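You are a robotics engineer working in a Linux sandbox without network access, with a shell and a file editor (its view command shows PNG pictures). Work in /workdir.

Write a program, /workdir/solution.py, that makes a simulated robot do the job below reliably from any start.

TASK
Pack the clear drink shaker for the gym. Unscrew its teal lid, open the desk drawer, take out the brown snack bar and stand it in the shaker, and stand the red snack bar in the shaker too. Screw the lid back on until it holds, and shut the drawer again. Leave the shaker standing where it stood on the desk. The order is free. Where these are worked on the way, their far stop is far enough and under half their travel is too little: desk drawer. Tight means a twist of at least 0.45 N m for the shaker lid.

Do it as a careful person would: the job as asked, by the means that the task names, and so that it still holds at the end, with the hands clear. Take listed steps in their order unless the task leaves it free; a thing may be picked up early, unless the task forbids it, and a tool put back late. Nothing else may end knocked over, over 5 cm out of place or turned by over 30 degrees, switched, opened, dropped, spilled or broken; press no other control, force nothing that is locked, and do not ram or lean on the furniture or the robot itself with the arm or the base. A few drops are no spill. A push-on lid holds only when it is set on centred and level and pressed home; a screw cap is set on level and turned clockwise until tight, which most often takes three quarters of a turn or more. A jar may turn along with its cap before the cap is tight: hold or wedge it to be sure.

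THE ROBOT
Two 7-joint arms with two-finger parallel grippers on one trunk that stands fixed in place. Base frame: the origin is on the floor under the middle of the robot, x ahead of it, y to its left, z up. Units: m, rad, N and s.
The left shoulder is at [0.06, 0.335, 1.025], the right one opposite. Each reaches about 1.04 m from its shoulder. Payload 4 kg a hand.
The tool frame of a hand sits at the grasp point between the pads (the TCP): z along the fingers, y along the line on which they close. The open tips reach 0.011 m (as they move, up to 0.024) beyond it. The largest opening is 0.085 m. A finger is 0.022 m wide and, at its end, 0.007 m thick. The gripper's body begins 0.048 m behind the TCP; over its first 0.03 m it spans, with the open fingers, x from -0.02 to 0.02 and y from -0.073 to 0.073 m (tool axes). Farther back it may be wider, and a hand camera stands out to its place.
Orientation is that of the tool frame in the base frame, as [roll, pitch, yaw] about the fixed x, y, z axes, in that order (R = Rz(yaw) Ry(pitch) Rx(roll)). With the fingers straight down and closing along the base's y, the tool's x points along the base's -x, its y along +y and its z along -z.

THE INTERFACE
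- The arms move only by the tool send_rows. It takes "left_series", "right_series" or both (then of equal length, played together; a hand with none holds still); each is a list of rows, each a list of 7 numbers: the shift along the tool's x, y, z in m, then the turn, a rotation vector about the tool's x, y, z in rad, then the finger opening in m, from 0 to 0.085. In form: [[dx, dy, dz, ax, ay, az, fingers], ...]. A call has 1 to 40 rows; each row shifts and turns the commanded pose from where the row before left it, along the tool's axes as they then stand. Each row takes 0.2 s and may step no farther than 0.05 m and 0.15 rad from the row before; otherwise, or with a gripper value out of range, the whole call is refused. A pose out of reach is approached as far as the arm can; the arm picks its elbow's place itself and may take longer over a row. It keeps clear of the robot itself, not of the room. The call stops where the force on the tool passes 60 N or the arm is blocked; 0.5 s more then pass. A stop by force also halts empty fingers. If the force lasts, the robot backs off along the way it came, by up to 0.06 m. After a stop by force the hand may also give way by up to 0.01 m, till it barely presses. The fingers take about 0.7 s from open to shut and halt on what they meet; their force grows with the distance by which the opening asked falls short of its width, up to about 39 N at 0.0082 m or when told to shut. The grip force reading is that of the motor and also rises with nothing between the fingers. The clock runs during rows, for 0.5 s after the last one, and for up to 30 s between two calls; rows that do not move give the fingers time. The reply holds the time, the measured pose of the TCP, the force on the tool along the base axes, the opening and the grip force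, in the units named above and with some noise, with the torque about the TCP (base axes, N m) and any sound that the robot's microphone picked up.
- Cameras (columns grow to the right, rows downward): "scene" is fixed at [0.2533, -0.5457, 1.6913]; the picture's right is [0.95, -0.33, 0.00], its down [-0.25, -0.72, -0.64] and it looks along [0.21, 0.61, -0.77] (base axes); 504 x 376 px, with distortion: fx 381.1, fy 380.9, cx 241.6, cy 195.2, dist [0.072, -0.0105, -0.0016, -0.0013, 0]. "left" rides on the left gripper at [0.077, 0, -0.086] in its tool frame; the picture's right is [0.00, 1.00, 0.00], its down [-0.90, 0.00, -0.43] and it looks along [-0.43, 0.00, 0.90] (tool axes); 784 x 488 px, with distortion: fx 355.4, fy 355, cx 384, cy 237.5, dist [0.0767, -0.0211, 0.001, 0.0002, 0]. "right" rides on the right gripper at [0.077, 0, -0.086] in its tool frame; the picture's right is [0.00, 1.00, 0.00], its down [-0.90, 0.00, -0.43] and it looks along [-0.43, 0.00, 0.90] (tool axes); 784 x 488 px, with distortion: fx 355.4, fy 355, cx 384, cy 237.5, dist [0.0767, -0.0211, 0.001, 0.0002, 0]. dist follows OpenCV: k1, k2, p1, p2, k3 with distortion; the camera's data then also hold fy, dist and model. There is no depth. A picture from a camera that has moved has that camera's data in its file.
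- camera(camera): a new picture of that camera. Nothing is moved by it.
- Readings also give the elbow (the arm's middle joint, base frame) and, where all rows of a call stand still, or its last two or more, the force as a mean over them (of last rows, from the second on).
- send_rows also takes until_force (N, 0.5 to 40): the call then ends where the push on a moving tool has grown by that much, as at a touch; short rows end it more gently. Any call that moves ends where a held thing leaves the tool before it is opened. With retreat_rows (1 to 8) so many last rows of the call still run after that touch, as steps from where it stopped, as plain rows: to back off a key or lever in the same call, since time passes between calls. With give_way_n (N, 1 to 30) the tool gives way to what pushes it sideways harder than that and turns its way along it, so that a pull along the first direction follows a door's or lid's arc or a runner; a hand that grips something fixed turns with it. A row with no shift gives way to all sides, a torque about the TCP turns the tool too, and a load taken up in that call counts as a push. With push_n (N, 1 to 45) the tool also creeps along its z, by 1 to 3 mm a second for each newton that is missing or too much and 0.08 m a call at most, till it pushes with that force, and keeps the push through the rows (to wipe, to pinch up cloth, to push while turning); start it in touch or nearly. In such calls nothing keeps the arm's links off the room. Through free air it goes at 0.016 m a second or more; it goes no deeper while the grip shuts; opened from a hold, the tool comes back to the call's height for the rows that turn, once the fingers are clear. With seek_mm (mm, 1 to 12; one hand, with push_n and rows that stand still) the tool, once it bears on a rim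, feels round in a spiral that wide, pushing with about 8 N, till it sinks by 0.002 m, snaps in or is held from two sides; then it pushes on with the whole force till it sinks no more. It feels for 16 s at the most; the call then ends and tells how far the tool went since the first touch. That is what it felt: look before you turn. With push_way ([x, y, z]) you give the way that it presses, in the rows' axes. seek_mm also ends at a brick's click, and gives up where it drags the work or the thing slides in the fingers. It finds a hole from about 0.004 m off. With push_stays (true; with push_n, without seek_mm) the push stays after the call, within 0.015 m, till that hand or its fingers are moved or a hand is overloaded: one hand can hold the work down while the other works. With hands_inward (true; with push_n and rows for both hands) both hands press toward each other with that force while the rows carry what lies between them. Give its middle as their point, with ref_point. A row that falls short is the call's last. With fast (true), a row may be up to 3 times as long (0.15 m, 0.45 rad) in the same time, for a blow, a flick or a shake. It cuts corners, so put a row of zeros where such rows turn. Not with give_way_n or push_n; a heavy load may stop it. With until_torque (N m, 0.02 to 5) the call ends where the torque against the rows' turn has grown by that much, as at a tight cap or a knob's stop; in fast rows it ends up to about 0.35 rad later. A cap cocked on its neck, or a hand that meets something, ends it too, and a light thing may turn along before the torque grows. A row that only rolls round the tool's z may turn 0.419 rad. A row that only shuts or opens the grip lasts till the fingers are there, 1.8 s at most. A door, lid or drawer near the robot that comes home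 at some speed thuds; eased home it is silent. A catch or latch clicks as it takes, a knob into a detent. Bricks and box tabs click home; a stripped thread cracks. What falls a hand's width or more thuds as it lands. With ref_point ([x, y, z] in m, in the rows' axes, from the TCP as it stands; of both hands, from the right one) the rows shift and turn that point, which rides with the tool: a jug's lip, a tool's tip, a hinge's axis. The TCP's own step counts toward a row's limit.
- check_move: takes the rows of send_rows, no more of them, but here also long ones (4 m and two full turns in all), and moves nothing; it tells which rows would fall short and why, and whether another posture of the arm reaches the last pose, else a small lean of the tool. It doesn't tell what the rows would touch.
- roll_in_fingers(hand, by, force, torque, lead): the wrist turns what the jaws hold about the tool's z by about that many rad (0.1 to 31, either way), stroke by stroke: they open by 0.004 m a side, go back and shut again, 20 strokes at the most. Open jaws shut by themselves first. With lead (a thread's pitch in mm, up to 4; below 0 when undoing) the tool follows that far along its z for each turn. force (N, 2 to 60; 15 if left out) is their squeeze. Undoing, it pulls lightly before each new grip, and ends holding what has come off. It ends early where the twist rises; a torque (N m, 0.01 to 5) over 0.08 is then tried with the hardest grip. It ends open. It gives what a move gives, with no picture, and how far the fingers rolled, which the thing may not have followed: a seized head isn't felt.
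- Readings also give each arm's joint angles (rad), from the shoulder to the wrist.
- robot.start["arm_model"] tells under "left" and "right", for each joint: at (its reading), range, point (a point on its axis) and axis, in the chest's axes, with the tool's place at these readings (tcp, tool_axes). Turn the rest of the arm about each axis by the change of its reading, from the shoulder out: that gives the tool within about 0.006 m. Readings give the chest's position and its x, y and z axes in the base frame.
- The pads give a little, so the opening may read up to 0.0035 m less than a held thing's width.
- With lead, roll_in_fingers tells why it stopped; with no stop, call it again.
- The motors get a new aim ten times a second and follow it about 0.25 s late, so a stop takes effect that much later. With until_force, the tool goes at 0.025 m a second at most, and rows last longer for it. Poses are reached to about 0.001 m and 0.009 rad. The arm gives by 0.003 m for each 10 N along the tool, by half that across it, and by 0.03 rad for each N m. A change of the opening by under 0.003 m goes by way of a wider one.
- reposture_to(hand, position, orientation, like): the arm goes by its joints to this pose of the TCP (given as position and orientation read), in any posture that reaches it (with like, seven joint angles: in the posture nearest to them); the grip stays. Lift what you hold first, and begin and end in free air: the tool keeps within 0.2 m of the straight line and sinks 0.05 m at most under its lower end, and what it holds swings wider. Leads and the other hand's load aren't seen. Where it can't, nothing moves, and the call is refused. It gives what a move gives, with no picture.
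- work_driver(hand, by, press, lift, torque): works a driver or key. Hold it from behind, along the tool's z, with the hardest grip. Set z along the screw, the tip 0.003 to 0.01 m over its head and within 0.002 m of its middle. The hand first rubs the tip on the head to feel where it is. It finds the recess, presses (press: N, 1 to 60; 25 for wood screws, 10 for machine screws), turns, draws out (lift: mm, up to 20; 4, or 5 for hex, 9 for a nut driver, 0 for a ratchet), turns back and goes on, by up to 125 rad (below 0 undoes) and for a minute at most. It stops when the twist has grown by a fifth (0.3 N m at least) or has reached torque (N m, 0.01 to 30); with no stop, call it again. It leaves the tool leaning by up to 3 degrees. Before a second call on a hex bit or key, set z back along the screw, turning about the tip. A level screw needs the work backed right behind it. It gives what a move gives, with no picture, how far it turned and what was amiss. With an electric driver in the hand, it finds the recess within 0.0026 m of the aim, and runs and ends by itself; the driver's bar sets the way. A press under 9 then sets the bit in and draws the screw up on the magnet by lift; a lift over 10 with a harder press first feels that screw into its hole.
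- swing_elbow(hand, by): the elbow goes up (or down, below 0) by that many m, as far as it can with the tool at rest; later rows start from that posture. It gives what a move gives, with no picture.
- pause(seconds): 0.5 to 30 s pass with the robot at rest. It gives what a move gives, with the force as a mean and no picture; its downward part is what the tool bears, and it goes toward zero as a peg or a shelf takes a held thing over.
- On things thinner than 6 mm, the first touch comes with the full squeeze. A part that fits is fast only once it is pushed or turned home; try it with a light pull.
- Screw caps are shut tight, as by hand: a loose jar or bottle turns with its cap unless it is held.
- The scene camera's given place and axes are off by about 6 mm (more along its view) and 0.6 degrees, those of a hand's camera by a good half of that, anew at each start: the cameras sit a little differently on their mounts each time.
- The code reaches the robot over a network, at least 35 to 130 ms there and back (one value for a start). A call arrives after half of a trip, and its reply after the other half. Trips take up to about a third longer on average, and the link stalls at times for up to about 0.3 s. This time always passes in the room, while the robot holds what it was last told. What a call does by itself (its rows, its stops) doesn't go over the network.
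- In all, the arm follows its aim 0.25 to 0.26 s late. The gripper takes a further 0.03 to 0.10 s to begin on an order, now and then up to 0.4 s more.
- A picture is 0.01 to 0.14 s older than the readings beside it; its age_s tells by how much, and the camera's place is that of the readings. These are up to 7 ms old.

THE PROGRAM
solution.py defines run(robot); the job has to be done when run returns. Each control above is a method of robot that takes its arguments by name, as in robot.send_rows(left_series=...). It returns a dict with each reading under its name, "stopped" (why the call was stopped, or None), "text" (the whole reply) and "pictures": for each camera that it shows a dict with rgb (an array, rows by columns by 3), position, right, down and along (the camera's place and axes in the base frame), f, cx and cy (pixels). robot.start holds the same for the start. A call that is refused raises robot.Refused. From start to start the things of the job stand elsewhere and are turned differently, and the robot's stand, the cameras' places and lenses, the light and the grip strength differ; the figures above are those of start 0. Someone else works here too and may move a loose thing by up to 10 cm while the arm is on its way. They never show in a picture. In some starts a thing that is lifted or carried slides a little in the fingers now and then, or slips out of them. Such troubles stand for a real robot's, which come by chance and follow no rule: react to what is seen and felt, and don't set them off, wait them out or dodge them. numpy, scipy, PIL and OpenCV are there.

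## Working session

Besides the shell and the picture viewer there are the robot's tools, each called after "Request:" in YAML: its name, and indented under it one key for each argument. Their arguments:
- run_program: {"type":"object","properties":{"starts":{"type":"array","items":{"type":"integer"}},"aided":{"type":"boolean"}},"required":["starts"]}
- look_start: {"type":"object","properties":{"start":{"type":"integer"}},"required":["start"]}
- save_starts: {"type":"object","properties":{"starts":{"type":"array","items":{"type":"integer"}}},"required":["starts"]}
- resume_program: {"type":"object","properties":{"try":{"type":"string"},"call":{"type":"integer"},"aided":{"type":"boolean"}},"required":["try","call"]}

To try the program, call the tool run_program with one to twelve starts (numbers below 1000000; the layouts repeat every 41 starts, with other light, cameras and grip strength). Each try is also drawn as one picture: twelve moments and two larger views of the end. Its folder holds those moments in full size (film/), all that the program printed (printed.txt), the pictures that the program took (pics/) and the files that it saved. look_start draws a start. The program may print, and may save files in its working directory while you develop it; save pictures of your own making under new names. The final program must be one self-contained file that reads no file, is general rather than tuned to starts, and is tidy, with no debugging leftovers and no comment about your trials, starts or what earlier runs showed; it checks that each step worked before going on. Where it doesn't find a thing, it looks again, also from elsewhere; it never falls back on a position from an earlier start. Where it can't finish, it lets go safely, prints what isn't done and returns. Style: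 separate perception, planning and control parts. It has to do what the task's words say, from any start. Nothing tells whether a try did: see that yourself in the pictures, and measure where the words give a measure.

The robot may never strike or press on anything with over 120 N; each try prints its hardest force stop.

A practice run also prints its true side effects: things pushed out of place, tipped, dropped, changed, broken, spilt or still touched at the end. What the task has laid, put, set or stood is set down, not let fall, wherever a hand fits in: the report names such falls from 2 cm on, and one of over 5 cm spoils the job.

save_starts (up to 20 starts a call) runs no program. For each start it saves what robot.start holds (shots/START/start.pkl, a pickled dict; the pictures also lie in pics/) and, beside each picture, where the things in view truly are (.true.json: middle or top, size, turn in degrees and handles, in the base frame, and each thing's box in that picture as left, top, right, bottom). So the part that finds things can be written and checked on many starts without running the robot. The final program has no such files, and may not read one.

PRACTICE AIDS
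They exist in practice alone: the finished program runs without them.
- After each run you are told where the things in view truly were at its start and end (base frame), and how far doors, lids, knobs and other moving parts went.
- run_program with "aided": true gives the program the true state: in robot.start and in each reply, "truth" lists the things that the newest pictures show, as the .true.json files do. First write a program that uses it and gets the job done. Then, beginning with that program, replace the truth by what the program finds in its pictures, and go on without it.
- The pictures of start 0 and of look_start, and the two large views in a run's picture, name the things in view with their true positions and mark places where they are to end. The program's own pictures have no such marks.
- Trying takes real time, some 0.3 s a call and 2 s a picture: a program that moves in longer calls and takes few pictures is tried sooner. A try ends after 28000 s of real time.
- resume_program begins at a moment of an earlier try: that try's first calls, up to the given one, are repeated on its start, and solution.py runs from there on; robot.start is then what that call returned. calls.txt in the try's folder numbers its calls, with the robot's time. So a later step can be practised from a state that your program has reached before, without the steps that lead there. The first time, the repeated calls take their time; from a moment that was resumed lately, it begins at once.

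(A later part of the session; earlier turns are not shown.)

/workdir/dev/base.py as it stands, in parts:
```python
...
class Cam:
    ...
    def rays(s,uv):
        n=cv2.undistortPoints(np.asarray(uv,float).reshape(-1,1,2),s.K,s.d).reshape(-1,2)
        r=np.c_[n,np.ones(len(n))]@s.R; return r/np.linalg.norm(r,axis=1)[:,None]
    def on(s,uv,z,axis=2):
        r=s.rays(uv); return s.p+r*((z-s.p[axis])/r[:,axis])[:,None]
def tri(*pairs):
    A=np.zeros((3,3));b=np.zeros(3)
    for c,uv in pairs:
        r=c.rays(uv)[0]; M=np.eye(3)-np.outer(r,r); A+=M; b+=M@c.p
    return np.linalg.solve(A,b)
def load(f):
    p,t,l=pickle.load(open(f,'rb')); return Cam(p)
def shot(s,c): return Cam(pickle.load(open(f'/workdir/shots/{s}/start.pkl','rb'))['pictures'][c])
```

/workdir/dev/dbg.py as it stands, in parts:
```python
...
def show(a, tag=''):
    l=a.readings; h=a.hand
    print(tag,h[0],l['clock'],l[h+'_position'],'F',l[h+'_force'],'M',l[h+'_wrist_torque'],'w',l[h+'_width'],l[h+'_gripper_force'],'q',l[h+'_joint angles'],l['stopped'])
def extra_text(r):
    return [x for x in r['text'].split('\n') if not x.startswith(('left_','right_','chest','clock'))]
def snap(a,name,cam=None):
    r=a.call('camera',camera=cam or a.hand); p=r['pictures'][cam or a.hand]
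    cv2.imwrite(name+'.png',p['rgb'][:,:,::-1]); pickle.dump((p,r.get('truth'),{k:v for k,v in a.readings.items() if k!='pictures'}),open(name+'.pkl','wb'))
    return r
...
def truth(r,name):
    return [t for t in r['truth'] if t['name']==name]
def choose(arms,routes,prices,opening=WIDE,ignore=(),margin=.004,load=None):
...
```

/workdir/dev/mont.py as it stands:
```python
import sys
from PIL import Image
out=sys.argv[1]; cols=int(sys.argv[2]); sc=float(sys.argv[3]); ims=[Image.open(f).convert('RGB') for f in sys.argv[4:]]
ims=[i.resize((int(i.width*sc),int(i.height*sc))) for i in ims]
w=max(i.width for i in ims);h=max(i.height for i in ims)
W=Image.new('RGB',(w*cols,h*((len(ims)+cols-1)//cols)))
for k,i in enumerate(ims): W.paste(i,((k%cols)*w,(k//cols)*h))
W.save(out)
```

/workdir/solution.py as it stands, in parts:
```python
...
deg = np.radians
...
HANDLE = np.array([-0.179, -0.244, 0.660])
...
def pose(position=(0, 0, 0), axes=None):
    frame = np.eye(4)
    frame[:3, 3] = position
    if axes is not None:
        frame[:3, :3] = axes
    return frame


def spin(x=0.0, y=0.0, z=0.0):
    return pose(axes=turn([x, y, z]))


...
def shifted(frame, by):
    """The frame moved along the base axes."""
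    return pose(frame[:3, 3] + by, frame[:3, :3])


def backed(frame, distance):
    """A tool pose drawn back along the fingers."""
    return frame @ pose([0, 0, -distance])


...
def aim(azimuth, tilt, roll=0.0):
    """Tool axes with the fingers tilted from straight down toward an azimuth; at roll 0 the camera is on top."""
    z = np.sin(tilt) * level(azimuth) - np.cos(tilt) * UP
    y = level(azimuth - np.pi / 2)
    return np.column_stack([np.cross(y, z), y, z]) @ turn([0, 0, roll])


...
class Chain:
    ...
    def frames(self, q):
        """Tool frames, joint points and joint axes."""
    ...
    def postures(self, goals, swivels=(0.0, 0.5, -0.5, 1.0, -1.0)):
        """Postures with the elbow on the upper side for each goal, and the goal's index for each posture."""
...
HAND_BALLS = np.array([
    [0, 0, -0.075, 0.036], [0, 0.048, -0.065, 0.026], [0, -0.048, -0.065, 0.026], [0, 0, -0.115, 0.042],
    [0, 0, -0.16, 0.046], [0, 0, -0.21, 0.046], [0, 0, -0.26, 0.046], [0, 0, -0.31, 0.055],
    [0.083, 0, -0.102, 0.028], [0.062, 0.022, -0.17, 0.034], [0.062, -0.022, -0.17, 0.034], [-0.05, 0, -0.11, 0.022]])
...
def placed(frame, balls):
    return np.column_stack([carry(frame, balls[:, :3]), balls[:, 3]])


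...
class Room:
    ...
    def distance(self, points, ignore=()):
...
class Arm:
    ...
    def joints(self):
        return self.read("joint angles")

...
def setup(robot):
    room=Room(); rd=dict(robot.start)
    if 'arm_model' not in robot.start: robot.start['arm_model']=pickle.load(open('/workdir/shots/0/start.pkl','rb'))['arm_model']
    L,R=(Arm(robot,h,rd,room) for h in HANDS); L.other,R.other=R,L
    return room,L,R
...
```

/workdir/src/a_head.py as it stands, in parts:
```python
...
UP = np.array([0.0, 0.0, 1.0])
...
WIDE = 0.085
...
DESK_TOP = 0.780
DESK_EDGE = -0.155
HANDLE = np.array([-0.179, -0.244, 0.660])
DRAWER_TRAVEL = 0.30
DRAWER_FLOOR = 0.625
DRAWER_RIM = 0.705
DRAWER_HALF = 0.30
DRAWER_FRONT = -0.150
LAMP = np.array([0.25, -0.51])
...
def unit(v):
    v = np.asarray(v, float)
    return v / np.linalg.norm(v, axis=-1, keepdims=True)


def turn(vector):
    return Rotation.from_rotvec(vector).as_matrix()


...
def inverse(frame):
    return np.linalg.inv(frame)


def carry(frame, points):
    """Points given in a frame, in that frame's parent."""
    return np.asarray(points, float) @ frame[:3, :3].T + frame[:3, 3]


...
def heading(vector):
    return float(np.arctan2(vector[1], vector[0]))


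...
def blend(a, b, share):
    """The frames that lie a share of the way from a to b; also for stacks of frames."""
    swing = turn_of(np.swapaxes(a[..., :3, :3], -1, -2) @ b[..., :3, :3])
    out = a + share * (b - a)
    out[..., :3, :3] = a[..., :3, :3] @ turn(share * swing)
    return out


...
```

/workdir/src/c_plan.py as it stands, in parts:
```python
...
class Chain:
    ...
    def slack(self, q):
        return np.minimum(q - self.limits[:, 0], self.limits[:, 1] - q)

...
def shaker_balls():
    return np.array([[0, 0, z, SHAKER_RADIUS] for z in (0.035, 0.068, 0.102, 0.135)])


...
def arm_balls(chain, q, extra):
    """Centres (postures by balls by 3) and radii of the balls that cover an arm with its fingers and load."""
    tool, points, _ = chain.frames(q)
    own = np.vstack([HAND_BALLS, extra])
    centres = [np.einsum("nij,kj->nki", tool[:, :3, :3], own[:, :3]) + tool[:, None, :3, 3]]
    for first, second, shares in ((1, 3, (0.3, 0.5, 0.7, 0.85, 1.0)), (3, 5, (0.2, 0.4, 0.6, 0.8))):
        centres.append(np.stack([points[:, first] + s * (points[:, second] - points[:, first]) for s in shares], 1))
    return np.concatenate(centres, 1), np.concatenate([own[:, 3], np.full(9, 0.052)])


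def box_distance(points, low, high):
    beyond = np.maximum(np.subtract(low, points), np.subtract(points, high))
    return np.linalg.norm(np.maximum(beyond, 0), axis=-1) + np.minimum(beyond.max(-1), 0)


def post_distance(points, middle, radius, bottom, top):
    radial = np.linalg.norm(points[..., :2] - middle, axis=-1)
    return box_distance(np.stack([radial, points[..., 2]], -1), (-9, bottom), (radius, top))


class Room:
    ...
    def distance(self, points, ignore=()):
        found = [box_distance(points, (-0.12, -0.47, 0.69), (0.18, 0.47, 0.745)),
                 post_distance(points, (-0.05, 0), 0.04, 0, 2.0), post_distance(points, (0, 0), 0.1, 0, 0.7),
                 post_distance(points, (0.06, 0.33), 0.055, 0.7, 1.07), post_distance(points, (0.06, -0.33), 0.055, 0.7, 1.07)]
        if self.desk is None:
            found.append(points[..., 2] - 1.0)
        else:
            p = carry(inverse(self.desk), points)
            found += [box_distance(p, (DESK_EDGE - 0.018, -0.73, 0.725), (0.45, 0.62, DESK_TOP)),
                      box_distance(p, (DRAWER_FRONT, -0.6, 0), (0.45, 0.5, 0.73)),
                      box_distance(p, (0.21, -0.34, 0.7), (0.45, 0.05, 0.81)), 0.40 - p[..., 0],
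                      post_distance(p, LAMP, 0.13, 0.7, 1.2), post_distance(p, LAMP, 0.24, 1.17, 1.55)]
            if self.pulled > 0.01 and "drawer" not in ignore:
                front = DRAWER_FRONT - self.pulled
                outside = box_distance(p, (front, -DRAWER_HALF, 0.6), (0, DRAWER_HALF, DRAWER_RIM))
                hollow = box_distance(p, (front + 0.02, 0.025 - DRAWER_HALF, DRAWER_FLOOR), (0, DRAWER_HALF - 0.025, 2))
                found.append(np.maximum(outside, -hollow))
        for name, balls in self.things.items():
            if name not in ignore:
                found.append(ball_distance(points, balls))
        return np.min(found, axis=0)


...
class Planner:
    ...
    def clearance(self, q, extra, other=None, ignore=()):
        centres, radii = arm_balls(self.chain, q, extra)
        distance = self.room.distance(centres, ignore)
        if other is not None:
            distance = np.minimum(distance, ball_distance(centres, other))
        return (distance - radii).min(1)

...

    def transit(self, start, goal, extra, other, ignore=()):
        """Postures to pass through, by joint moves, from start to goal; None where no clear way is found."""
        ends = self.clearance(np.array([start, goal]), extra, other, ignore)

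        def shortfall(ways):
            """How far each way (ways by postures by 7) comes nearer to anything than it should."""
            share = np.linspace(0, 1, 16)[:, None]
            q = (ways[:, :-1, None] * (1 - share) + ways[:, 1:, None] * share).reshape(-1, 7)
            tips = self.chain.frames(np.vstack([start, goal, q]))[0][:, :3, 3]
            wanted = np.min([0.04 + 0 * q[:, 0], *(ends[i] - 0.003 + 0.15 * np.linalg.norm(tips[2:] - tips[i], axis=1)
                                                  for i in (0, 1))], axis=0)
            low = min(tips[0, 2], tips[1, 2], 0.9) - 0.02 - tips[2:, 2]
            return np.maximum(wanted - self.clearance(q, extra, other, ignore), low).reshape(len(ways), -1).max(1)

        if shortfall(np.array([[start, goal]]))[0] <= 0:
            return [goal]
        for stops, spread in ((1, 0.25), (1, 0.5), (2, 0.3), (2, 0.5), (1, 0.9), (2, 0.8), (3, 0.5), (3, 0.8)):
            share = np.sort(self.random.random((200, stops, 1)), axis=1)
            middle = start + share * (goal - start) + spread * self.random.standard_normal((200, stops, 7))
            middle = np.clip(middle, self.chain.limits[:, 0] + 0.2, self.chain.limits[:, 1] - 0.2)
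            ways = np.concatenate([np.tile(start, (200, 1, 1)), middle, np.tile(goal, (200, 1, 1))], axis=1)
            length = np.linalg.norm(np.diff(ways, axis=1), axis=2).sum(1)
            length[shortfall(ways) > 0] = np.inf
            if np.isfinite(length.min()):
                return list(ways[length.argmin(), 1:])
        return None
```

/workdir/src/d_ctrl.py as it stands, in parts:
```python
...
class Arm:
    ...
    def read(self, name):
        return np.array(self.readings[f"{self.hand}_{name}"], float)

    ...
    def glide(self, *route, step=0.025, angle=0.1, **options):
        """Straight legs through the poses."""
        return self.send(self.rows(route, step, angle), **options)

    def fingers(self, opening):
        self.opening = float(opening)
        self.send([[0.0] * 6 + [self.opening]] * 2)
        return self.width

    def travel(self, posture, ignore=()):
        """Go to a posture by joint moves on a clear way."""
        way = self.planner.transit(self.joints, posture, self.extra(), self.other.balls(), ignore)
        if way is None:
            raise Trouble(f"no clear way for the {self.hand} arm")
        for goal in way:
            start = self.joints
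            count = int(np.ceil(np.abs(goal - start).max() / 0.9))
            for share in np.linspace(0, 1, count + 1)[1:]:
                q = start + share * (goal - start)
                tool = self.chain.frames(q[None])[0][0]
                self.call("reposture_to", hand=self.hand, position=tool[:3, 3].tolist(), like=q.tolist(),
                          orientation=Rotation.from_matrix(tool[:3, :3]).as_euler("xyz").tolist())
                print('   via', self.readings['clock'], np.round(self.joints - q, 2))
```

Request:
run_program:
  starts: [0]
  aided: true

```text
start 0: the program crashed; ended at 0 s after 0 calls; force stops 0; side effects: none; picture: runs/005_start0/film.png
truly, at the start (base frame, m): drink shaker middle [0.837, 0.203, 0.864], turned 36.0 degrees; desk drawer middle [0.795, 0.059, 0.661], slid to 0.0 (shut 0.0, open 0.3); snack bar middle [0.667, 0.094, 0.79], turned 70.0 degrees
truly, at the end (base frame, m): drink shaker middle [0.837, 0.203, 0.864], turned 36.0 degrees; desk drawer middle [0.795, 0.059, 0.661], slid to 0.0 (shut 0.0, open 0.3); snack bar middle [0.667, 0.094, 0.79], turned 70.0 degrees
truly, parts that move: desk drawer slides from 0 (shut) to 300 (open) mm: 0 at the start, 0 to 0 on the way, 0 at the end
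  rank left 50 0 0 inf [-1.7517 -1.3541 -2.1114  1.1669  2.3697 -0.6363 -2.1718] [-1.8306 -1.4452 -2.1292  1.0575  2.3538 -0.6188 -2.1908] 0.5
  rank right 50 0 0 inf [ 2.8147 -1.2692  2.0859  2.1829 -0.8959 -1.2096 -0.5191] [ 2.8201 -1.3673  2.1493  2.0668 -0.81   -1.1621 -0.4771] 0.5
(35, 0, 90)
Traceback (most recent call last):
  File "solution.py", line 499, in run
    a.travel(q); a.fingers(.03); a.glide(routes[k][0]); show(a); snap(a,'h1')
    ~~~~~~~~^^^
  File "solution.py", line 452, in travel
    raise Trouble(f"no clear way for the {self.hand} arm")
<run_path>.Trouble: no clear way for the left arm
```

```bash
cd /workdir/dev && cat > t1.py <<'E'
import sys; sys.path.insert(0,'/workdir')
from solution import *
class Rb: pass
rb=Rb(); rb.start=pickle.load(open('/workdir/shots/0/start.pkl','rb'))
room,L,R=setup(rb); room.desk=D=pose([.795,.059,0]); u=np.array([1.,0,0])
print(R.chain.signs,R.chain.shoulder,R.chain.upper,R.chain.fore,R.chain.hand, R.chain.frames(R.joints[None])[0][0][:3,3])
for tilt,lean in itertools.product((35,55,80),(0,30,-30)):
    G=D@pose(HANDLE,aim(0,deg(tilt),deg(90)))@spin(y=deg(lean))@pose([0,0,-.008])
    print(tilt,lean,(room.distance(placed(G,HAND_BALLS)[:,:3])-HAND_BALLS[:,3]).min().round(3),[[ (len(a.chain.postures(T[None])[0])) for T in (backed(G,.08),G,shifted(G,-.15*u),shifted(G,-.28*u))] for a in (L,R)])
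E
python3 t1.py
```

```text
[ 1.  1. -1.  1. -1.  1. -1.] [ 0.0603 -0.3298  1.0246] 0.4207353857927809 0.3143644137511983 0.3095000269122987 [ 0.3452 -0.1498  1.1918]
35 0 -0.017 [[15, 15, 16, 18], [14, 14, 12, 0]]
35 30 -0.023 [[15, 15, 18, 16], [16, 14, 18, 18]]
35 -30 -0.023 [[0, 0, 0, 16], [18, 18, 16, 0]]
55 0 0.012 [[16, 16, 16, 16], [14, 14, 14, 0]]
55 30 0.004 [[16, 16, 16, 16], [18, 18, 18, 16]]
55 -30 0.004 [[0, 0, 16, 16], [18, 18, 10, 0]]
80 0 0.044 [[18, 18, 18, 14], [10, 16, 10, 14]]
80 30 0.034 [[18, 16, 16, 14], [14, 14, 14, 12]]
80 -30 0.034 [[0, 0, 0, 0], [10, 14, 8, 0]]
```

```bash
cd /workdir/src && cat >> ../dev/dbg.py <<'E'
def true_world(robot,room):
    d=truth(robot.start,'desk drawer')[0]; u=-unit(d['axis']); room.desk=D=pose([*d['centre'][:2],0],turn([0,0,heading(u)]))
    sh=truth(robot.start,'drink shaker')[0]; room.things['shaker']=placed(pose([*sh['centre'][:2],.78]),shaker_balls())
    return D,u,sh
def open_drawer(room,L,R,pull=.27):
    D=room.desk; u=D[:3,0]
    routes=[];pr=[];par=[]
    for tilt,lean,roll,t2 in itertools.product((55,65,80),(0,15,-15,30,-30),(90,-90),(28,40,55)):
        G,G2=(D@pose(HANDLE,aim(0,deg(t),deg(roll)))@spin(y=deg(lean))@pose([0,0,-.010]) for t in (tilt,t2))
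        routes.append([backed(G,.06),G,shifted(G,-.07*u),shifted(G2,-.07*u),shifted(G2,-pull*u)]); pr.append(abs(lean)/60+abs(tilt-t2)/100); par.append((tilt,lean,roll,t2))
    a,k,q,ql=choose([L,R],routes,pr,None); print(par[k]); rt=routes[k]
    a.fingers(.03); a.travel(q); a.glide(rt[0]); show(a); snap(a,'h1')
    r=a.glide(rt[1],until_force=8); show(a); snap(a,'h2'); print(extra_text(r))
    a.fingers(0); show(a)
    r=a.glide(rt[2],step=.012); show(a); print(extra_text(r))
    a.fingers(.025); a.glide(rt[3]); show(a); a.fingers(0); show(a); snap(a,'h3')
    r=a.glide(blend(rt[3],rt[4],.5),step=.012); show(a); print(extra_text(r))
    r=a.glide(rt[4],step=.012); show(a); print(extra_text(r))
    print(ql)
    a.fingers(.025); a.glide(backed(a.tool,.06)); show(a); room.pulled=pull
    return a
E
cat > ../dev/e2.py <<'E'
def run(robot):
    room,L,R=setup(robot); D,u,sh=true_world(robot,room)
    a=open_drawer(room,L,R)
    snap(a,'h4','scene')
    routes=[[D@pose([-.33,y,.85],aim(deg(az),deg(t)))] for y in (0,) for az in (0,20,-20) for t in (10,20,30)]
    a,k,q,ql=choose([a],routes,np.zeros(len(routes))); a.fingers(WIDE)
    a.travel(q); r=snap(a,'d1'); print(r['truth'])
E
cat a_head.py c_plan.py d_ctrl.py ../dev/dbg.py ../dev/e2.py > ../solution.py
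```

```text
(no output)
```

Request:
run_program:
  starts: [0]
  aided: true

```text
start 0: the program crashed; ended at 6 s after 1 calls; force stops 0; side effects: none; picture: runs/006_start0/film.png
truly, at the start (base frame, m): drink shaker middle [0.837, 0.203, 0.864], turned 36.0 degrees; desk drawer middle [0.795, 0.059, 0.661], slid to 0.0 (shut 0.0, open 0.3); snack bar middle [0.667, 0.094, 0.79], turned 70.0 degrees
truly, at the end (base frame, m): drink shaker middle [0.837, 0.203, 0.864], turned 36.0 degrees; desk drawer middle [0.795, 0.059, 0.661], slid to 0.0 (shut 0.0, open 0.3); snack bar middle [0.667, 0.094, 0.79], turned 70.0 degrees
truly, parts that move: desk drawer slides from 0 (shut) to 300 (open) mm: 0 at the start, 0 to 0 on the way, 0 at the end
  rank left 90 38 4 1.52 [ 0.8747  1.3593 -0.4938  1.2849  1.8967  1.1682  2.339 ] [ 1.0368  1.3157 -0.6693  1.5137  1.6822  1.2564  2.1655] 2.0
  rank right 90 24 49 2.17 [ 0.598   1.4419 -0.4382  1.7351  1.8907  1.6142  1.9219] [ 0.6941  1.4076 -0.6862  2.1471  1.5975  1.5274  1.7491] 2.0
(55, 0, -90, 40)
Traceback (most recent call last):
  File "solution.py", line 513, in run
    a=open_drawer(room,L,R)
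  File "solution.py", line 501, in open_drawer
    a.fingers(.03); a.travel(q); a.glide(rt[0]); show(a); snap(a,'h1')
                    ~~~~~~~~^^^
  File "solution.py", line 452, in travel
    raise Trouble(f"no clear way for the {self.hand} arm")
<run_path>.Trouble: no clear way for the left arm
```

```bash
cd /workdir/src && python3 - <<'E'
s=open('c_plan.py').read()
i=s.index('    def transit(')
s=s[:i]+'''    def transit(self, start, goal, extra, other, ignore=()):
        """Postures to pass through, by joint moves, from start to goal; None where no clear way is found."""
        ends = np.array([start, goal])
        end_tips = self.chain.frames(ends)[0][:, :3, 3]
        end_room = self.clearance(ends, extra, other, ignore)

        def clear(a, b):
            """Which joint moves keep their distance; near the two ends less distance will do."""
            share = np.linspace(0, 1, 2 + int(np.abs(b - a).max() / 0.07))[1:, None]
            q = (a[:, None] * (1 - share) + b[:, None] * share).reshape(-1, 7)
            tips = self.chain.frames(q)[0][:, :3, 3]
            away = np.linalg.norm(tips[:, None] - end_tips, axis=2)
            wanted = np.minimum(0.04, (end_room - 0.003 + 0.15 * away).min(1))
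            good = self.clearance(q, extra, other, ignore) > wanted
            good &= tips[:, 2] > min(end_tips[:, 2].min(), 0.9) - 0.02
            return good.reshape(len(a), -1).all(1)

        def nearest(nodes, q):
            return np.linalg.norm(q[:, None] - nodes, axis=2).argmin(1)

        if clear(ends[:1], ends[1:])[0]:
            return [goal]
        trees = [[[start]], [[goal]]]
        for attempt in range(50):
            grown, far = trees[attempt % 2], trees[1 - attempt % 2]
            nodes, far_nodes = (np.array([way[-1] for way in tree]) for tree in (grown, far))
            wish = start + self.random.random((40, 1)) * (goal - start)
            wish += (0.35 + 0.02 * attempt) * self.random.standard_normal((40, 7))
            wish = np.clip(wish, self.chain.limits[:, 0] + 0.15, self.chain.limits[:, 1] - 0.15)
            parent = nearest(nodes, wish)
            step = wish - nodes[parent]
            new = nodes[parent] + unit(step) * self.random.uniform(0.2, 0.8, (40, 1))
            good = clear(nodes[parent], new) & (self.chain.slack(new) > 0.1).all(1)
            if not good.any():
                continue
            ways = [grown[p] + [q] for p, q in zip(parent[good], new[good])]
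            grown += ways
            partner = nearest(far_nodes, new[good])
            joined = [way + far[p][::-1] for way, p, ok in zip(ways, partner, clear(new[good], far_nodes[partner])) if ok]
            if joined:
                way = np.array(min(joined, key=lambda w: np.linalg.norm(np.diff(w, axis=0), axis=1).sum()))
                way, kept = way[::-1] if attempt % 2 else way, []
                while len(way) > 1:
                    direct = clear(np.tile(way[0], (len(way) - 1, 1)), way[1:])
                    way = way[1 + np.flatnonzero(direct).max(initial=0):]
                    kept.append(way[0])
                return kept
        return None

'''
s=s.replace('''post_distance(points, (0.06, -0.33), 0.055, 0.7, 1.07)]''','''post_distance(points, (0.06, -0.33), 0.055, 0.7, 1.07),
                 points[..., 0] + 0.22, 0.92 - np.abs(points[..., 1])]''')
open('c_plan.py','w').write(s)
s=open('../dev/dbg.py').read()
s=s.replace("def open_drawer(room,L,R,pull=.27):\n","""def park(a):
    sg=1 if a.hand=='left' else -1
    routes=[[pose([.40,sg*.50,1.12],aim(az,deg(t)))] for az in (0,-sg*.5) for t in (20,40)]
    _,k,q,ql=choose([a],routes,np.zeros(len(routes))); a.travel(q)
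def open_drawer(room,L,R,pull=.27):
    park(L); park(R)
""")
open('../dev/dbg.py','w').write(s)
E
cat a_head.py c_plan.py d_ctrl.py ../dev/dbg.py ../dev/e2.py > ../solution.py
```

```text
(no output)
```

Request:
run_program:
  starts: [0]
  aided: true

```text
start 0: the program crashed; ended at 0 s after 0 calls; force stops 0; side effects: none; picture: runs/007_start0/film.png
truly, at the start (base frame, m): drink shaker middle [0.837, 0.203, 0.864], turned 36.0 degrees; desk drawer middle [0.795, 0.059, 0.661], slid to 0.0 (shut 0.0, open 0.3); snack bar middle [0.667, 0.094, 0.79], turned 70.0 degrees
truly, at the end (base frame, m): drink shaker middle [0.837, 0.203, 0.864], turned 36.0 degrees; desk drawer middle [0.795, 0.059, 0.661], slid to 0.0 (shut 0.0, open 0.3); snack bar middle [0.667, 0.094, 0.79], turned 70.0 degrees
truly, parts that move: desk drawer slides from 0 (shut) to 300 (open) mm: 0 at the start, 0 to 0 on the way, 0 at the end
  rank left 4 4 2 0.31 [-0.7315  0.0438  0.0019  1.6361 -0.3368  1.3543  1.2884] [-0.7315  0.0438  0.0019  1.6361 -0.3368  1.3543  1.2884] 0.0
Traceback (most recent call last):
  File "solution.py", line 541, in run
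    a=open_drawer(room,L,R)
  File "solution.py", line 522, in open_drawer
    park(L); park(R)
    ~~~~^^^
  File "solution.py", line 520, in park
    _,k,q,ql=choose([a],routes,np.zeros(len(routes))); a.travel(q)
                                                       ~~~~~~~~^^^
  File "solution.py", line 475, in travel
    raise Trouble(f"no clear way for the {self.hand} arm")
<run_path>.Trouble: no clear way for the left arm
```

```bash
cd /workdir/src && sed -i 's/((1, 3, (0.3, 0.5, 0.7, 0.85, 1.0)), (3, 5, (0.2, 0.4, 0.6, 0.8)))/((1, 3, (0.42, 0.56, 0.7, 0.85, 1.0)), (3, 5, (0.2, 0.4, 0.6, 0.8)))/' c_plan.py && cat a_head.py c_plan.py d_ctrl.py ../dev/dbg.py ../dev/e2.py > ../solution.py
```

```text
(no output)
```

Request:
run_program:
  starts: [0]
  aided: true

```text
start 0: the program ran to its end; ended at 55 s after 28 calls; force stops 0; side effects: none; picture: runs/008_start0/film.png
truly, at the start (base frame, m): drink shaker middle [0.837, 0.203, 0.864], turned 36.0 degrees; desk drawer middle [0.795, 0.059, 0.661], slid to 0.0 (shut 0.0, open 0.3); snack bar middle [0.667, 0.094, 0.79], turned 70.0 degrees
truly, at the end (base frame, m): drink shaker middle [0.837, 0.203, 0.864], turned 36.0 degrees; desk drawer middle [0.528, 0.059, 0.661], slid to 0.2665 (shut 0.0, open 0.3); snack bar middle [0.678, -0.182, 0.656], turned -169.0 degrees; snack bar middle [0.667, 0.094, 0.79], turned 70.0 degrees; notebook middle [0.534, 0.2, 0.652], turned 90.0 degrees; pen middle [0.514, -0.212, 0.651], turned 10.0 degrees; shaker lid middle [0.837, 0.203, 0.941], turned 36.0 degrees
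truly, parts that move: desk drawer slides from 0 (shut) to 300 (open) mm: 0 at the start, 0 to 266.5 on the way, 266.5 at the end
 0.02, -0.18] w 0.0113 38.5 q [1.117, 1.468, 0.042, 1.141, 1.716, 0.93, -0.984] None
 l 36.4 [0.544, -0.1848, 0.6657] F [8.5, -1.6, 0.3] M [0.17, -0.03, -0.21] w 0.0113 38.8 q [1.21, 1.447, 0.028, 1.248, 1.691, 1.011, -1.079] None
["left joints allow a turn about the tool's z of: [4.014, -1.92]"]
 l 40.0 [0.5413, -0.1869, 0.6733] F [7.1, 0.7, 5.6] M [0.06, -0.19, -0.07] w 0.0266 3.9 q [0.813, 1.26, -0.393, 1.145, 1.194, 0.805, -0.216] None
 l 41.3 [0.5452, -0.1864, 0.677] F [10.2, -0.1, 8.7] M [0.06, -0.22, -0.47] w 0.0121 38.7 q [0.808, 1.255, -0.393, 1.145, 1.197, 0.803, -0.199] None
 l 43.9 [0.4431, -0.1866, 0.6769] F [8.3, 4.0, 20.2] M [0.23, -0.34, -0.49] w 0.0121 38.6 q [0.955, 1.178, -0.353, 1.365, 1.253, 0.805, -0.489] None
["left joints allow a turn about the tool's z of: [3.491, -4.014]"]
 l 46.2 [0.3428, -0.187, 0.6766] F [10.4, 6.1, 32.0] M [0.48, -0.53, -0.46] w 0.0121 39.1 q [1.122, 1.136, -0.339, 1.492, 1.243, 0.84, -0.7] None
["left joints allow a turn about the tool's z of: [3.84, -3.491]"]
[ 1.1056  1.1472 -0.3564  1.5045  1.273   0.8284 -0.7205]
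 l 49.0 [0.3018, -0.1854, 0.7085] F [-0.1, -0.5, 0.4] M [0.01, 0.01, 0.0] w 0.0256 0.0 q [1.145, 1.059, -0.387, 1.539, 1.162, 0.878, -0.688] None
  rank left 9 9 0 0.25 [ 0.6547  0.563  -0.0003  1.8081  0.1785  0.6393 -0.7915] [ 0.6547  0.563  -0.0003  1.8081  0.1785  0.6393 -0.7915] 0.0
   via 52.3 [ 0.01 -0.    0.02 -0.   -0.02 -0.01  0.01]
   via 55.3 [-0.01 -0.   -0.01  0.    0.01 -0.01 -0.01]
[{'name': 'drink shaker', 'centre': [0.837, 0.203, 0.864], 'size': [0.082, 0.082, 0.168], 'yaw': 36.0, 'tilt': 0, 'foot_top_z': [0.78, 0.948]}, {'name': 'desk drawer', 'centre': [0.528, 0.059, 0.661], 'handles': [[0.35, -0.185, 0.66]], 'moves': 'slides', 'axis': [-1.0, 0.0, 0.0], 'now': 0.2665, 'shut_open': [0.0, 0.3]}, {'name': 'snack bar', 'centre': [0.678, -0.182, 0.656], 'size': [0.125, 0.034, 0.021], 'yaw': -169.0, 'tilt': 0, 'foot_top_z': [0.646, 0.667]}, {'name': 'snack bar', 'centre': [0.667, 0.094, 0.79], 'size': [0.125, 0.034, 0.021], 'yaw': 70.0, 'tilt': 0, 'foot_top_z': [0.78, 0.801]}, {'name': 'notebook', 'centre': [0.534, 0.2, 0.652], 'size': [0.155, 0.21, 0.013], 'yaw': 90.0, 'tilt': 0, 'foot_top_z': [0.646, 0.659]}, {'name': 'pen', 'centre': [0.514, -0.212, 0.651], 'size': [0.142, 0.012, 0.01], 'yaw': 10.0, 'tilt': 0, 'foot_top_z': [0.646, 0.656]}, {'name': 'shaker lid', 'centre': [0.837, 0.203, 0.941], 'size': [0.076, 0.075, 0.02], 'yaw': 36.0, 'tilt': 0, 'foot_top_z': [0.931, 0.951]}]
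```

```bash
cd /workdir/runs/008_start0; head -22 printed.txt | cut -c1-200; python3 /workdir/dev/mont.py /workdir/pics/m.png 2 1 h1.png h2.png h3.png d1.png
```

```text
  rank left 4 4 2 0.2 [-0.7315  0.0438  0.0019  1.6361 -0.3368  1.3543  1.2884] [-0.7315  0.0438  0.0019  1.6361 -0.3368  1.3543  1.2884] 0.0
   via 2.8 [ 0.06 -0.    0.07  0.   -0.01 -0.    0.01]
   via 5.5 [ 0.14 -0.    0.15  0.   -0.01  0.    0.01]
  rank right 4 4 2 0.19 [-0.7324  0.0445  0.0018  1.6353 -0.337   1.3546  1.2893] [-0.7324  0.0445  0.0018  1.6353 -0.337   1.3546  1.2893] 0.0
   via 8.2 [ 0.1  -0.    0.11  0.01 -0.01 -0.    0.01]
   via 10.8 [ 0.18 -0.    0.2   0.01 -0.01  0.    0.02]
  rank left 90 38 30 1.46 [ 1.1792  1.3899  0.0007  1.2782  1.7071  1.0072 -1.0491] [ 1.1056  1.1472 -0.3564  1.5045  1.273   0.8284 -0.7205] 1.9
  rank right 90 24 58 2.05 [ 0.9126  1.359   0.0011  1.7486 -1.493  -1.192   1.8362] [ 1.0231  1.2282 -0.2548  2.1594 -1.6692 -1.0389  1.7692] 1.7
(65, 0, 90, 28)
   via 19.0 [-0.02 -0.   -0.02  0.    0.01 -0.   -0.01]
   via 22.1 [ 0.    0.    0.01 -0.   -0.   -0.    0.  ]
   via 25.9 [ 0.01 -0.    0.02  0.   -0.02 -0.01 -0.  ]
   via 28.1 [ 0.01 -0.    0.01 -0.01 -0.01 -0.01  0.01]
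 l 29.6 [0.5528, -0.1832, 0.6885] F [0.8, 1.1, -1.1] M [-0.01, 0.0, 0.0] w 0.0296 0.0 q [1.185, 1.391, 0.016, 1.283, 1.7, 0.997, -1.058] None
 l 33.1 [0.6041, -0.1854, 0.6666] F [-1.5, 0.8, -1.8] M [0.0, 0.0, 0.07] w 0.0296 0.0 q [1.117, 1.468, 0.042, 1.14, 1.716, 0.932, -0.983] stopped in row 3 (left hand): the force on the tool changed by
["left joints allow a turn about the tool's z of: [4.014, -2.094]", "stopped in row 3 (left hand): the force on the tool changed by as much as was asked; the commanded pose now lies on the row's line,
 l 34.6 [0.604, -0.1848, 0.6658] F [-2.9, 1.8, 0.2] M [-0.26, 0.02, -0.18] w 0.0113 38.5 q [1.117, 1.468, 0.042, 1.141, 1.716, 0.93, -0.984] None
 l 36.4 [0.544, -0.1848, 0.6657] F [8.5, -1.6, 0.3] M [0.17, -0.03, -0.21] w 0.0113 38.8 q [1.21, 1.447, 0.028, 1.248, 1.691, 1.011, -1.079] None
["left joints allow a turn about the tool's z of: [4.014, -1.92]"]
 l 40.0 [0.5413, -0.1869, 0.6733] F [7.1, 0.7, 5.6] M [0.06, -0.19, -0.07] w 0.0266 3.9 q [0.813, 1.26, -0.393, 1.145, 1.194, 0.805, -0.216] None
 l 41.3 [0.5452, -0.1864, 0.677] F [10.2, -0.1, 8.7] M [0.06, -0.22, -0.47] w 0.0121 38.7 q [0.808, 1.255, -0.393, 1.145, 1.197, 0.803, -0.199] None
 l 43.9 [0.4431, -0.1866, 0.6769] F [8.3, 4.0, 20.2] M [0.23, -0.34, -0.49] w 0.0121 38.6 q [0.955, 1.178, -0.353, 1.365, 1.253, 0.805, -0.489] None
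```

View /workdir/pics/m.png

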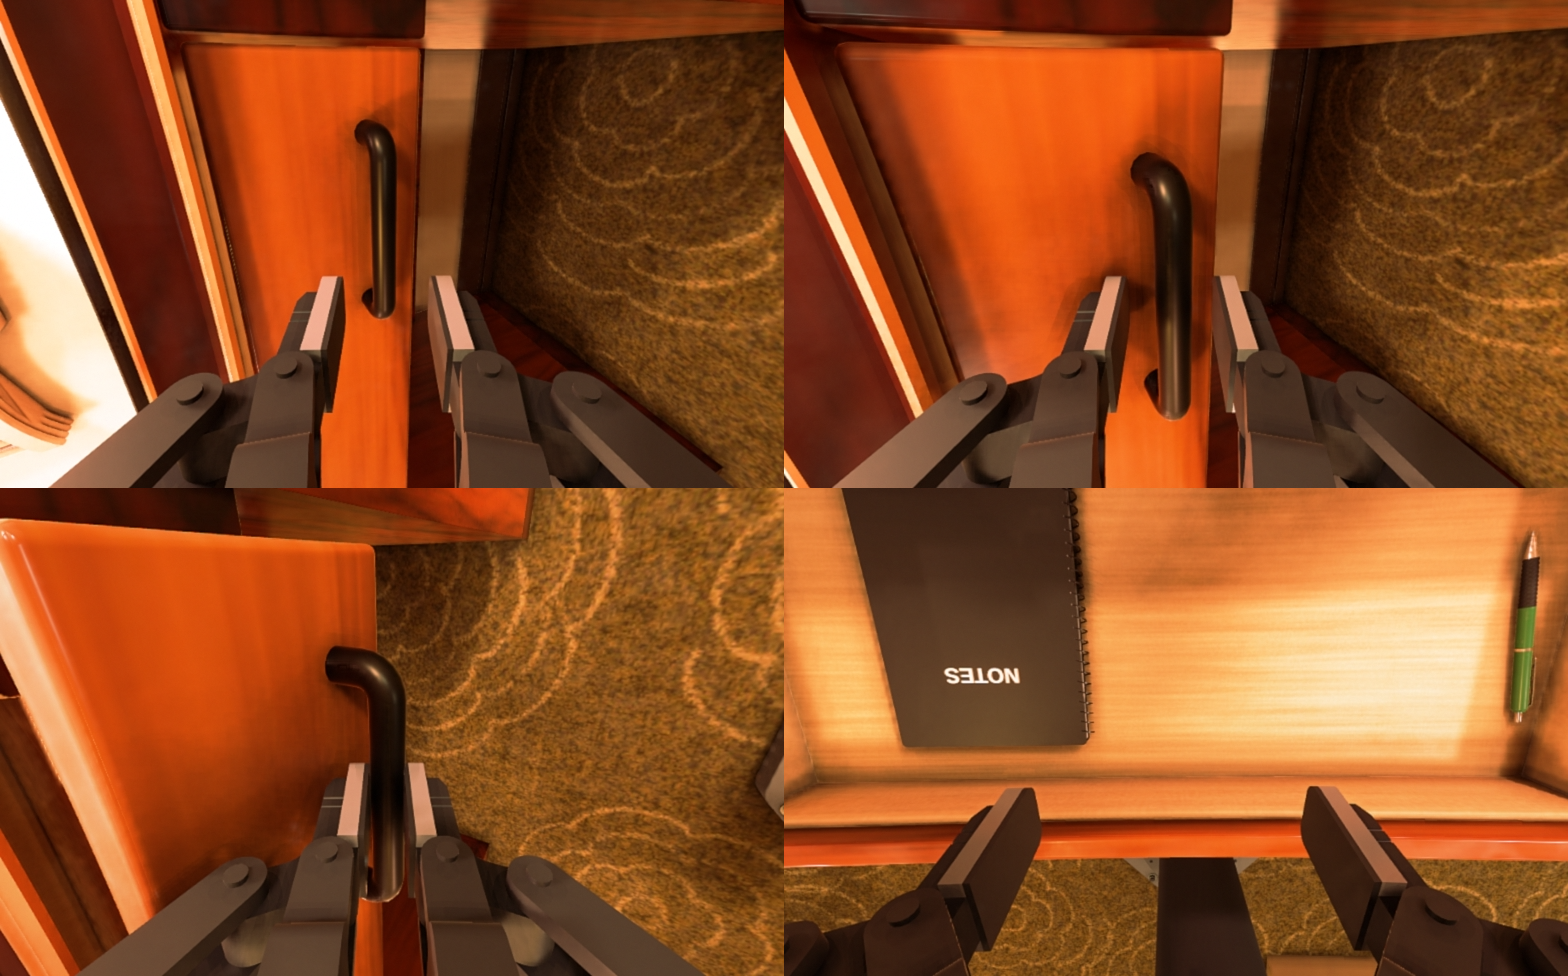

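```bash
cd /workdir/dev; python3 - <<'E'
from base import *
np.set_printoptions(precision=4,suppress=True)
r='../runs/008_start0/'; h1,h2,h3,d1=(load(r+n+'.pkl') for n in('h1','h2','h3','d1')); o=np.array([.795,.059,0])
print('foot',tri((h1,(364,130)),(h2,(361,170)))-o,tri((h1,(371,299)),(h2,(369,380)))-o)
print('top',tri((h1,(187,45)),(h2,(54,45)))-o,'bot',tri((h1,(420,48)),(h2,(438,52)))-o)
print('on face',h1.on([(364,130),(371,299),(187,45),(420,48)],.795-.15,0)-o)
old=load('../runs/004_start0/h1.pkl')
print('old',old.on([(472,147),(460,187),(386,146)],.795-.15,0)-o)
o2=o-[.2665,0,0]
print('d1 floor',d1.on([(36,293),(720,288),(386,287)],.646)-o2)
for z in(.70,.72,.735): print(z,d1.on([(386,333),(386,350),(386,370)],z)-o2)
# desk edge lines : intersect planes from two cameras
l0=shot(0,'left')
def edge(c,uv): 
    r=c.rays(uv)[0]; return c.p[[0,2]],r[[0,2]]
def inter(a,b):
    t=np.linalg.solve(np.c_[a[1],-b[1]],b[0]-a[0]); return a[0]+t[0]*a[1]-[.795,0]
for a,b in [((386,145),(172,100)),((386,124),(150,100)),((386,102),(90,100)),((386,90),(55,100))]: print(inter(edge(old,a),edge(h1,b)))
E
python3 mont.py ../pics/m.png 1 1.6 ../runs/008_start0/h4.png
```

```text
foot [-0.1722 -0.2939  0.6657] [-0.1619 -0.1977  0.6607]
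top [-0.1695 -0.3237  0.7261] bot [-0.1454 -0.3254  0.6243]
on face [[-0.15   -0.2901  0.6568]
 [-0.15   -0.1881  0.6547]
 [-0.15   -0.3241  0.7262]
 [-0.15   -0.3256  0.6269]]
old [[-0.15   -0.3279  0.6955]
 [-0.15   -0.3332  0.6114]
 [-0.15   -0.2438  0.6977]]
d1 floor [[-0.1338  0.3037  0.646 ]
 [-0.1311 -0.2939  0.646 ]
 [-0.1318 -0.0016  0.646 ]]
0.7 [[-0.147  -0.0011  0.7   ]
 [-0.1618 -0.0011  0.7   ]
 [-0.1796 -0.0011  0.7   ]]
0.72 [[-0.1354 -0.0009  0.72  ]
 [-0.149  -0.0009  0.72  ]
 [-0.1653 -0.0009  0.72  ]]
0.735 [[-0.1266 -0.0008  0.735 ]
 [-0.1393 -0.0008  0.735 ]
 [-0.1546 -0.0008  0.735 ]]
[-0.1732  0.7341]
[-0.1577  0.7418]
[-0.1506  0.7601]
[-0.1477  0.7701]
```

View /workdir/pics/m.png

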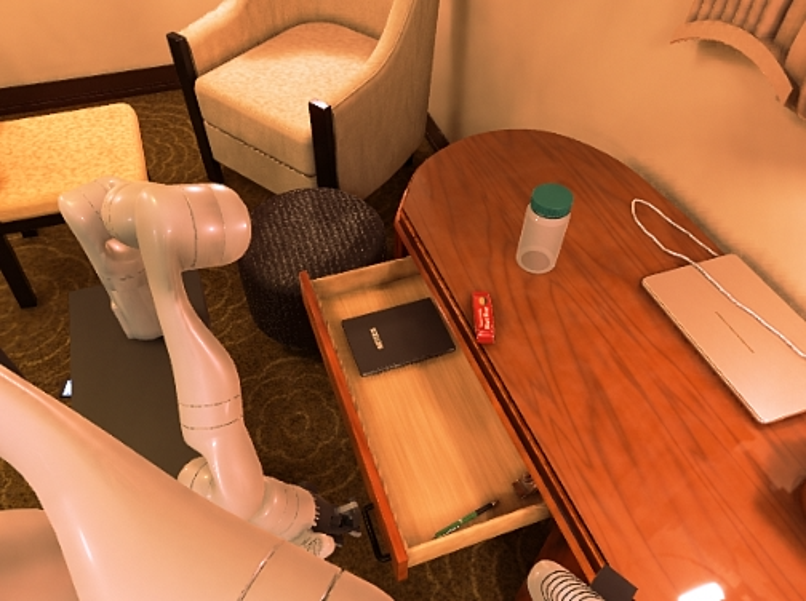

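```bash
cd /workdir/src && python3 - <<'E'
s=open('a_head.py').read()
s=s.replace('''DESK_EDGE = -0.155''','''DESK_EDGE = -0.148
DESK_LIP = (-0.174, 0.728)''').replace('DRAWER_FLOOR = 0.625','DRAWER_FLOOR = 0.646').replace('DRAWER_RIM = 0.705','DRAWER_RIM = 0.726').replace('DRAWER_FRONT = -0.150','DRAWER_FRONT = -0.157\nDRAWER_WALL = 0.025')
open('a_head.py','w').write(s)
s=open('c_plan.py').read()
i=s.index('            found += [box_distance(p, (DESK_EDGE'); j=s.index('        for name, balls in self.things')
s=s[:i]+'''            front = DRAWER_FRONT - (0.0 if "drawer" in ignore else self.pulled)
            outer = DRAWER_HALF + DRAWER_WALL
            case = np.minimum(box_distance(p, (DRAWER_FRONT, -0.6, 0), (0.45, 0.5, 0.75)),
                              box_distance(p, (front, -outer, 0.62), (0, outer, DRAWER_RIM)))
            hollow = box_distance(p, (front + DRAWER_WALL, -DRAWER_HALF, DRAWER_FLOOR), (0.1, DRAWER_HALF, 2))
            found += [np.maximum(case, -hollow),
                      box_distance(p, (DESK_EDGE - 0.004, -0.73, DESK_LIP[1]), (0.45, 0.62, DESK_TOP)),
                      box_distance(p, (DESK_LIP[0], -0.73, DESK_LIP[1]), (0.45, 0.62, 0.745)),
                      box_distance(p, (0.21, -0.34, 0.75), (0.45, 0.05, 0.81)), 0.40 - p[..., 0],
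                      post_distance(p, LAMP, 0.13, 0.75, 1.2), post_distance(p, LAMP, 0.24, 1.17, 1.55)]
'''+s[j:]
open('c_plan.py','w').write(s)
s=open('d_ctrl.py').read()
s=s.replace("                print('   via', self.readings['clock'], np.round(self.joints - q, 2))\n","")
open('d_ctrl.py','w').write(s)
s=open('../dev/dbg.py').read()
s=s[:s.index('def open_drawer')]+'''def open_drawer(room,L,R):
    park(L); park(R)
    D=room.desk; u=D[:3,0]
    routes=[];pr=[];par=[]
    for tilt,lean,roll in itertools.product((52,60,70,80),(0,15,-15,30,-30),(90,-90)):
        G=D@pose(HANDLE,aim(0,deg(tilt),deg(roll)))@spin(y=deg(lean))@pose([0,0,-.013])
        routes.append([backed(G,.06),G,shifted(G,-.13*u),backed(shifted(G,-.13*u),.025)]); pr.append(abs(lean)/60+abs(tilt-70)/50); par.append((tilt,lean,roll))
    a,k,q,ql=choose([L,R],routes,pr,None); print(par[k]); rt=routes[k]
    a.fingers(.026); a.travel(q); a.glide(rt[0]); snap(a,'h1')
    r=a.glide(rt[1],until_force=8); show(a); print(r['stopped'])
    a.fingers(0); show(a)
    r=a.glide(rt[2],step=.012); show(a)
    a.fingers(.026); a.glide(rt[3]); room.pulled=.13
    routes=[];pr=[];par=[]
    for v,lean,roll in itertools.product((-.22,-.1,.05,.2),(0,25,-25,45,-45),(90,-90)):
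        G=D@pose([DRAWER_FRONT+DRAWER_WALL/2-.13,v,DRAWER_RIM],aim(0,0,deg(roll)))@spin(y=deg(lean))
        routes.append([shifted(G,.06*UP),G,shifted(G,-.17*u),shifted(G,-.17*u+.06*UP)]); pr.append(abs(lean)/60); par.append((v,lean,roll))
    park(a)
    a,k,q,ql=choose([L,R],routes,pr,None,ignore=('drawer',)); print(par[k]); rt=routes[k]
    a.fingers(.05); a.travel(q); a.glide(rt[0]); snap(a,'h2')
    r=a.glide(rt[1],until_force=8); show(a); print(r['stopped'])
    a.fingers(0); show(a)
    r=a.glide(shifted(a.tool,-.15*u),step=.012); show(a)
    r=a.glide(shifted(a.tool,-.035*u),step=.004,until_force=10); show(a); print(r['stopped'])
    a.fingers(.05); a.glide(shifted(a.tool,.06*UP)); room.pulled=.3
    return a
'''
open('../dev/dbg.py','w').write(s)
E
cat > ../dev/e2.py <<'E'
def run(robot):
    room,L,R=setup(robot); D,u,sh=true_world(robot,room)
    a=open_drawer(room,L,R)
    routes=[[D@pose([-.40,y,.88],aim(deg(az),deg(t)))] for y in (0,) for az in (0,20,-20) for t in (35,45,55)]
    a,k,q,ql=choose([a],routes,np.zeros(len(routes))); a.fingers(WIDE)
    a.travel(q); r=snap(a,'d1')
    for t in r['truth']: print('T',t['name'],carry(inverse(D),t['centre']).round(3), t.get('size'), t.get('yaw',0)-np.degrees(heading(u)).round(),t.get('now'))
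E
cat a_head.py c_plan.py d_ctrl.py ../dev/dbg.py ../dev/e2.py > ../solution.py
```

```text
(no output)
```

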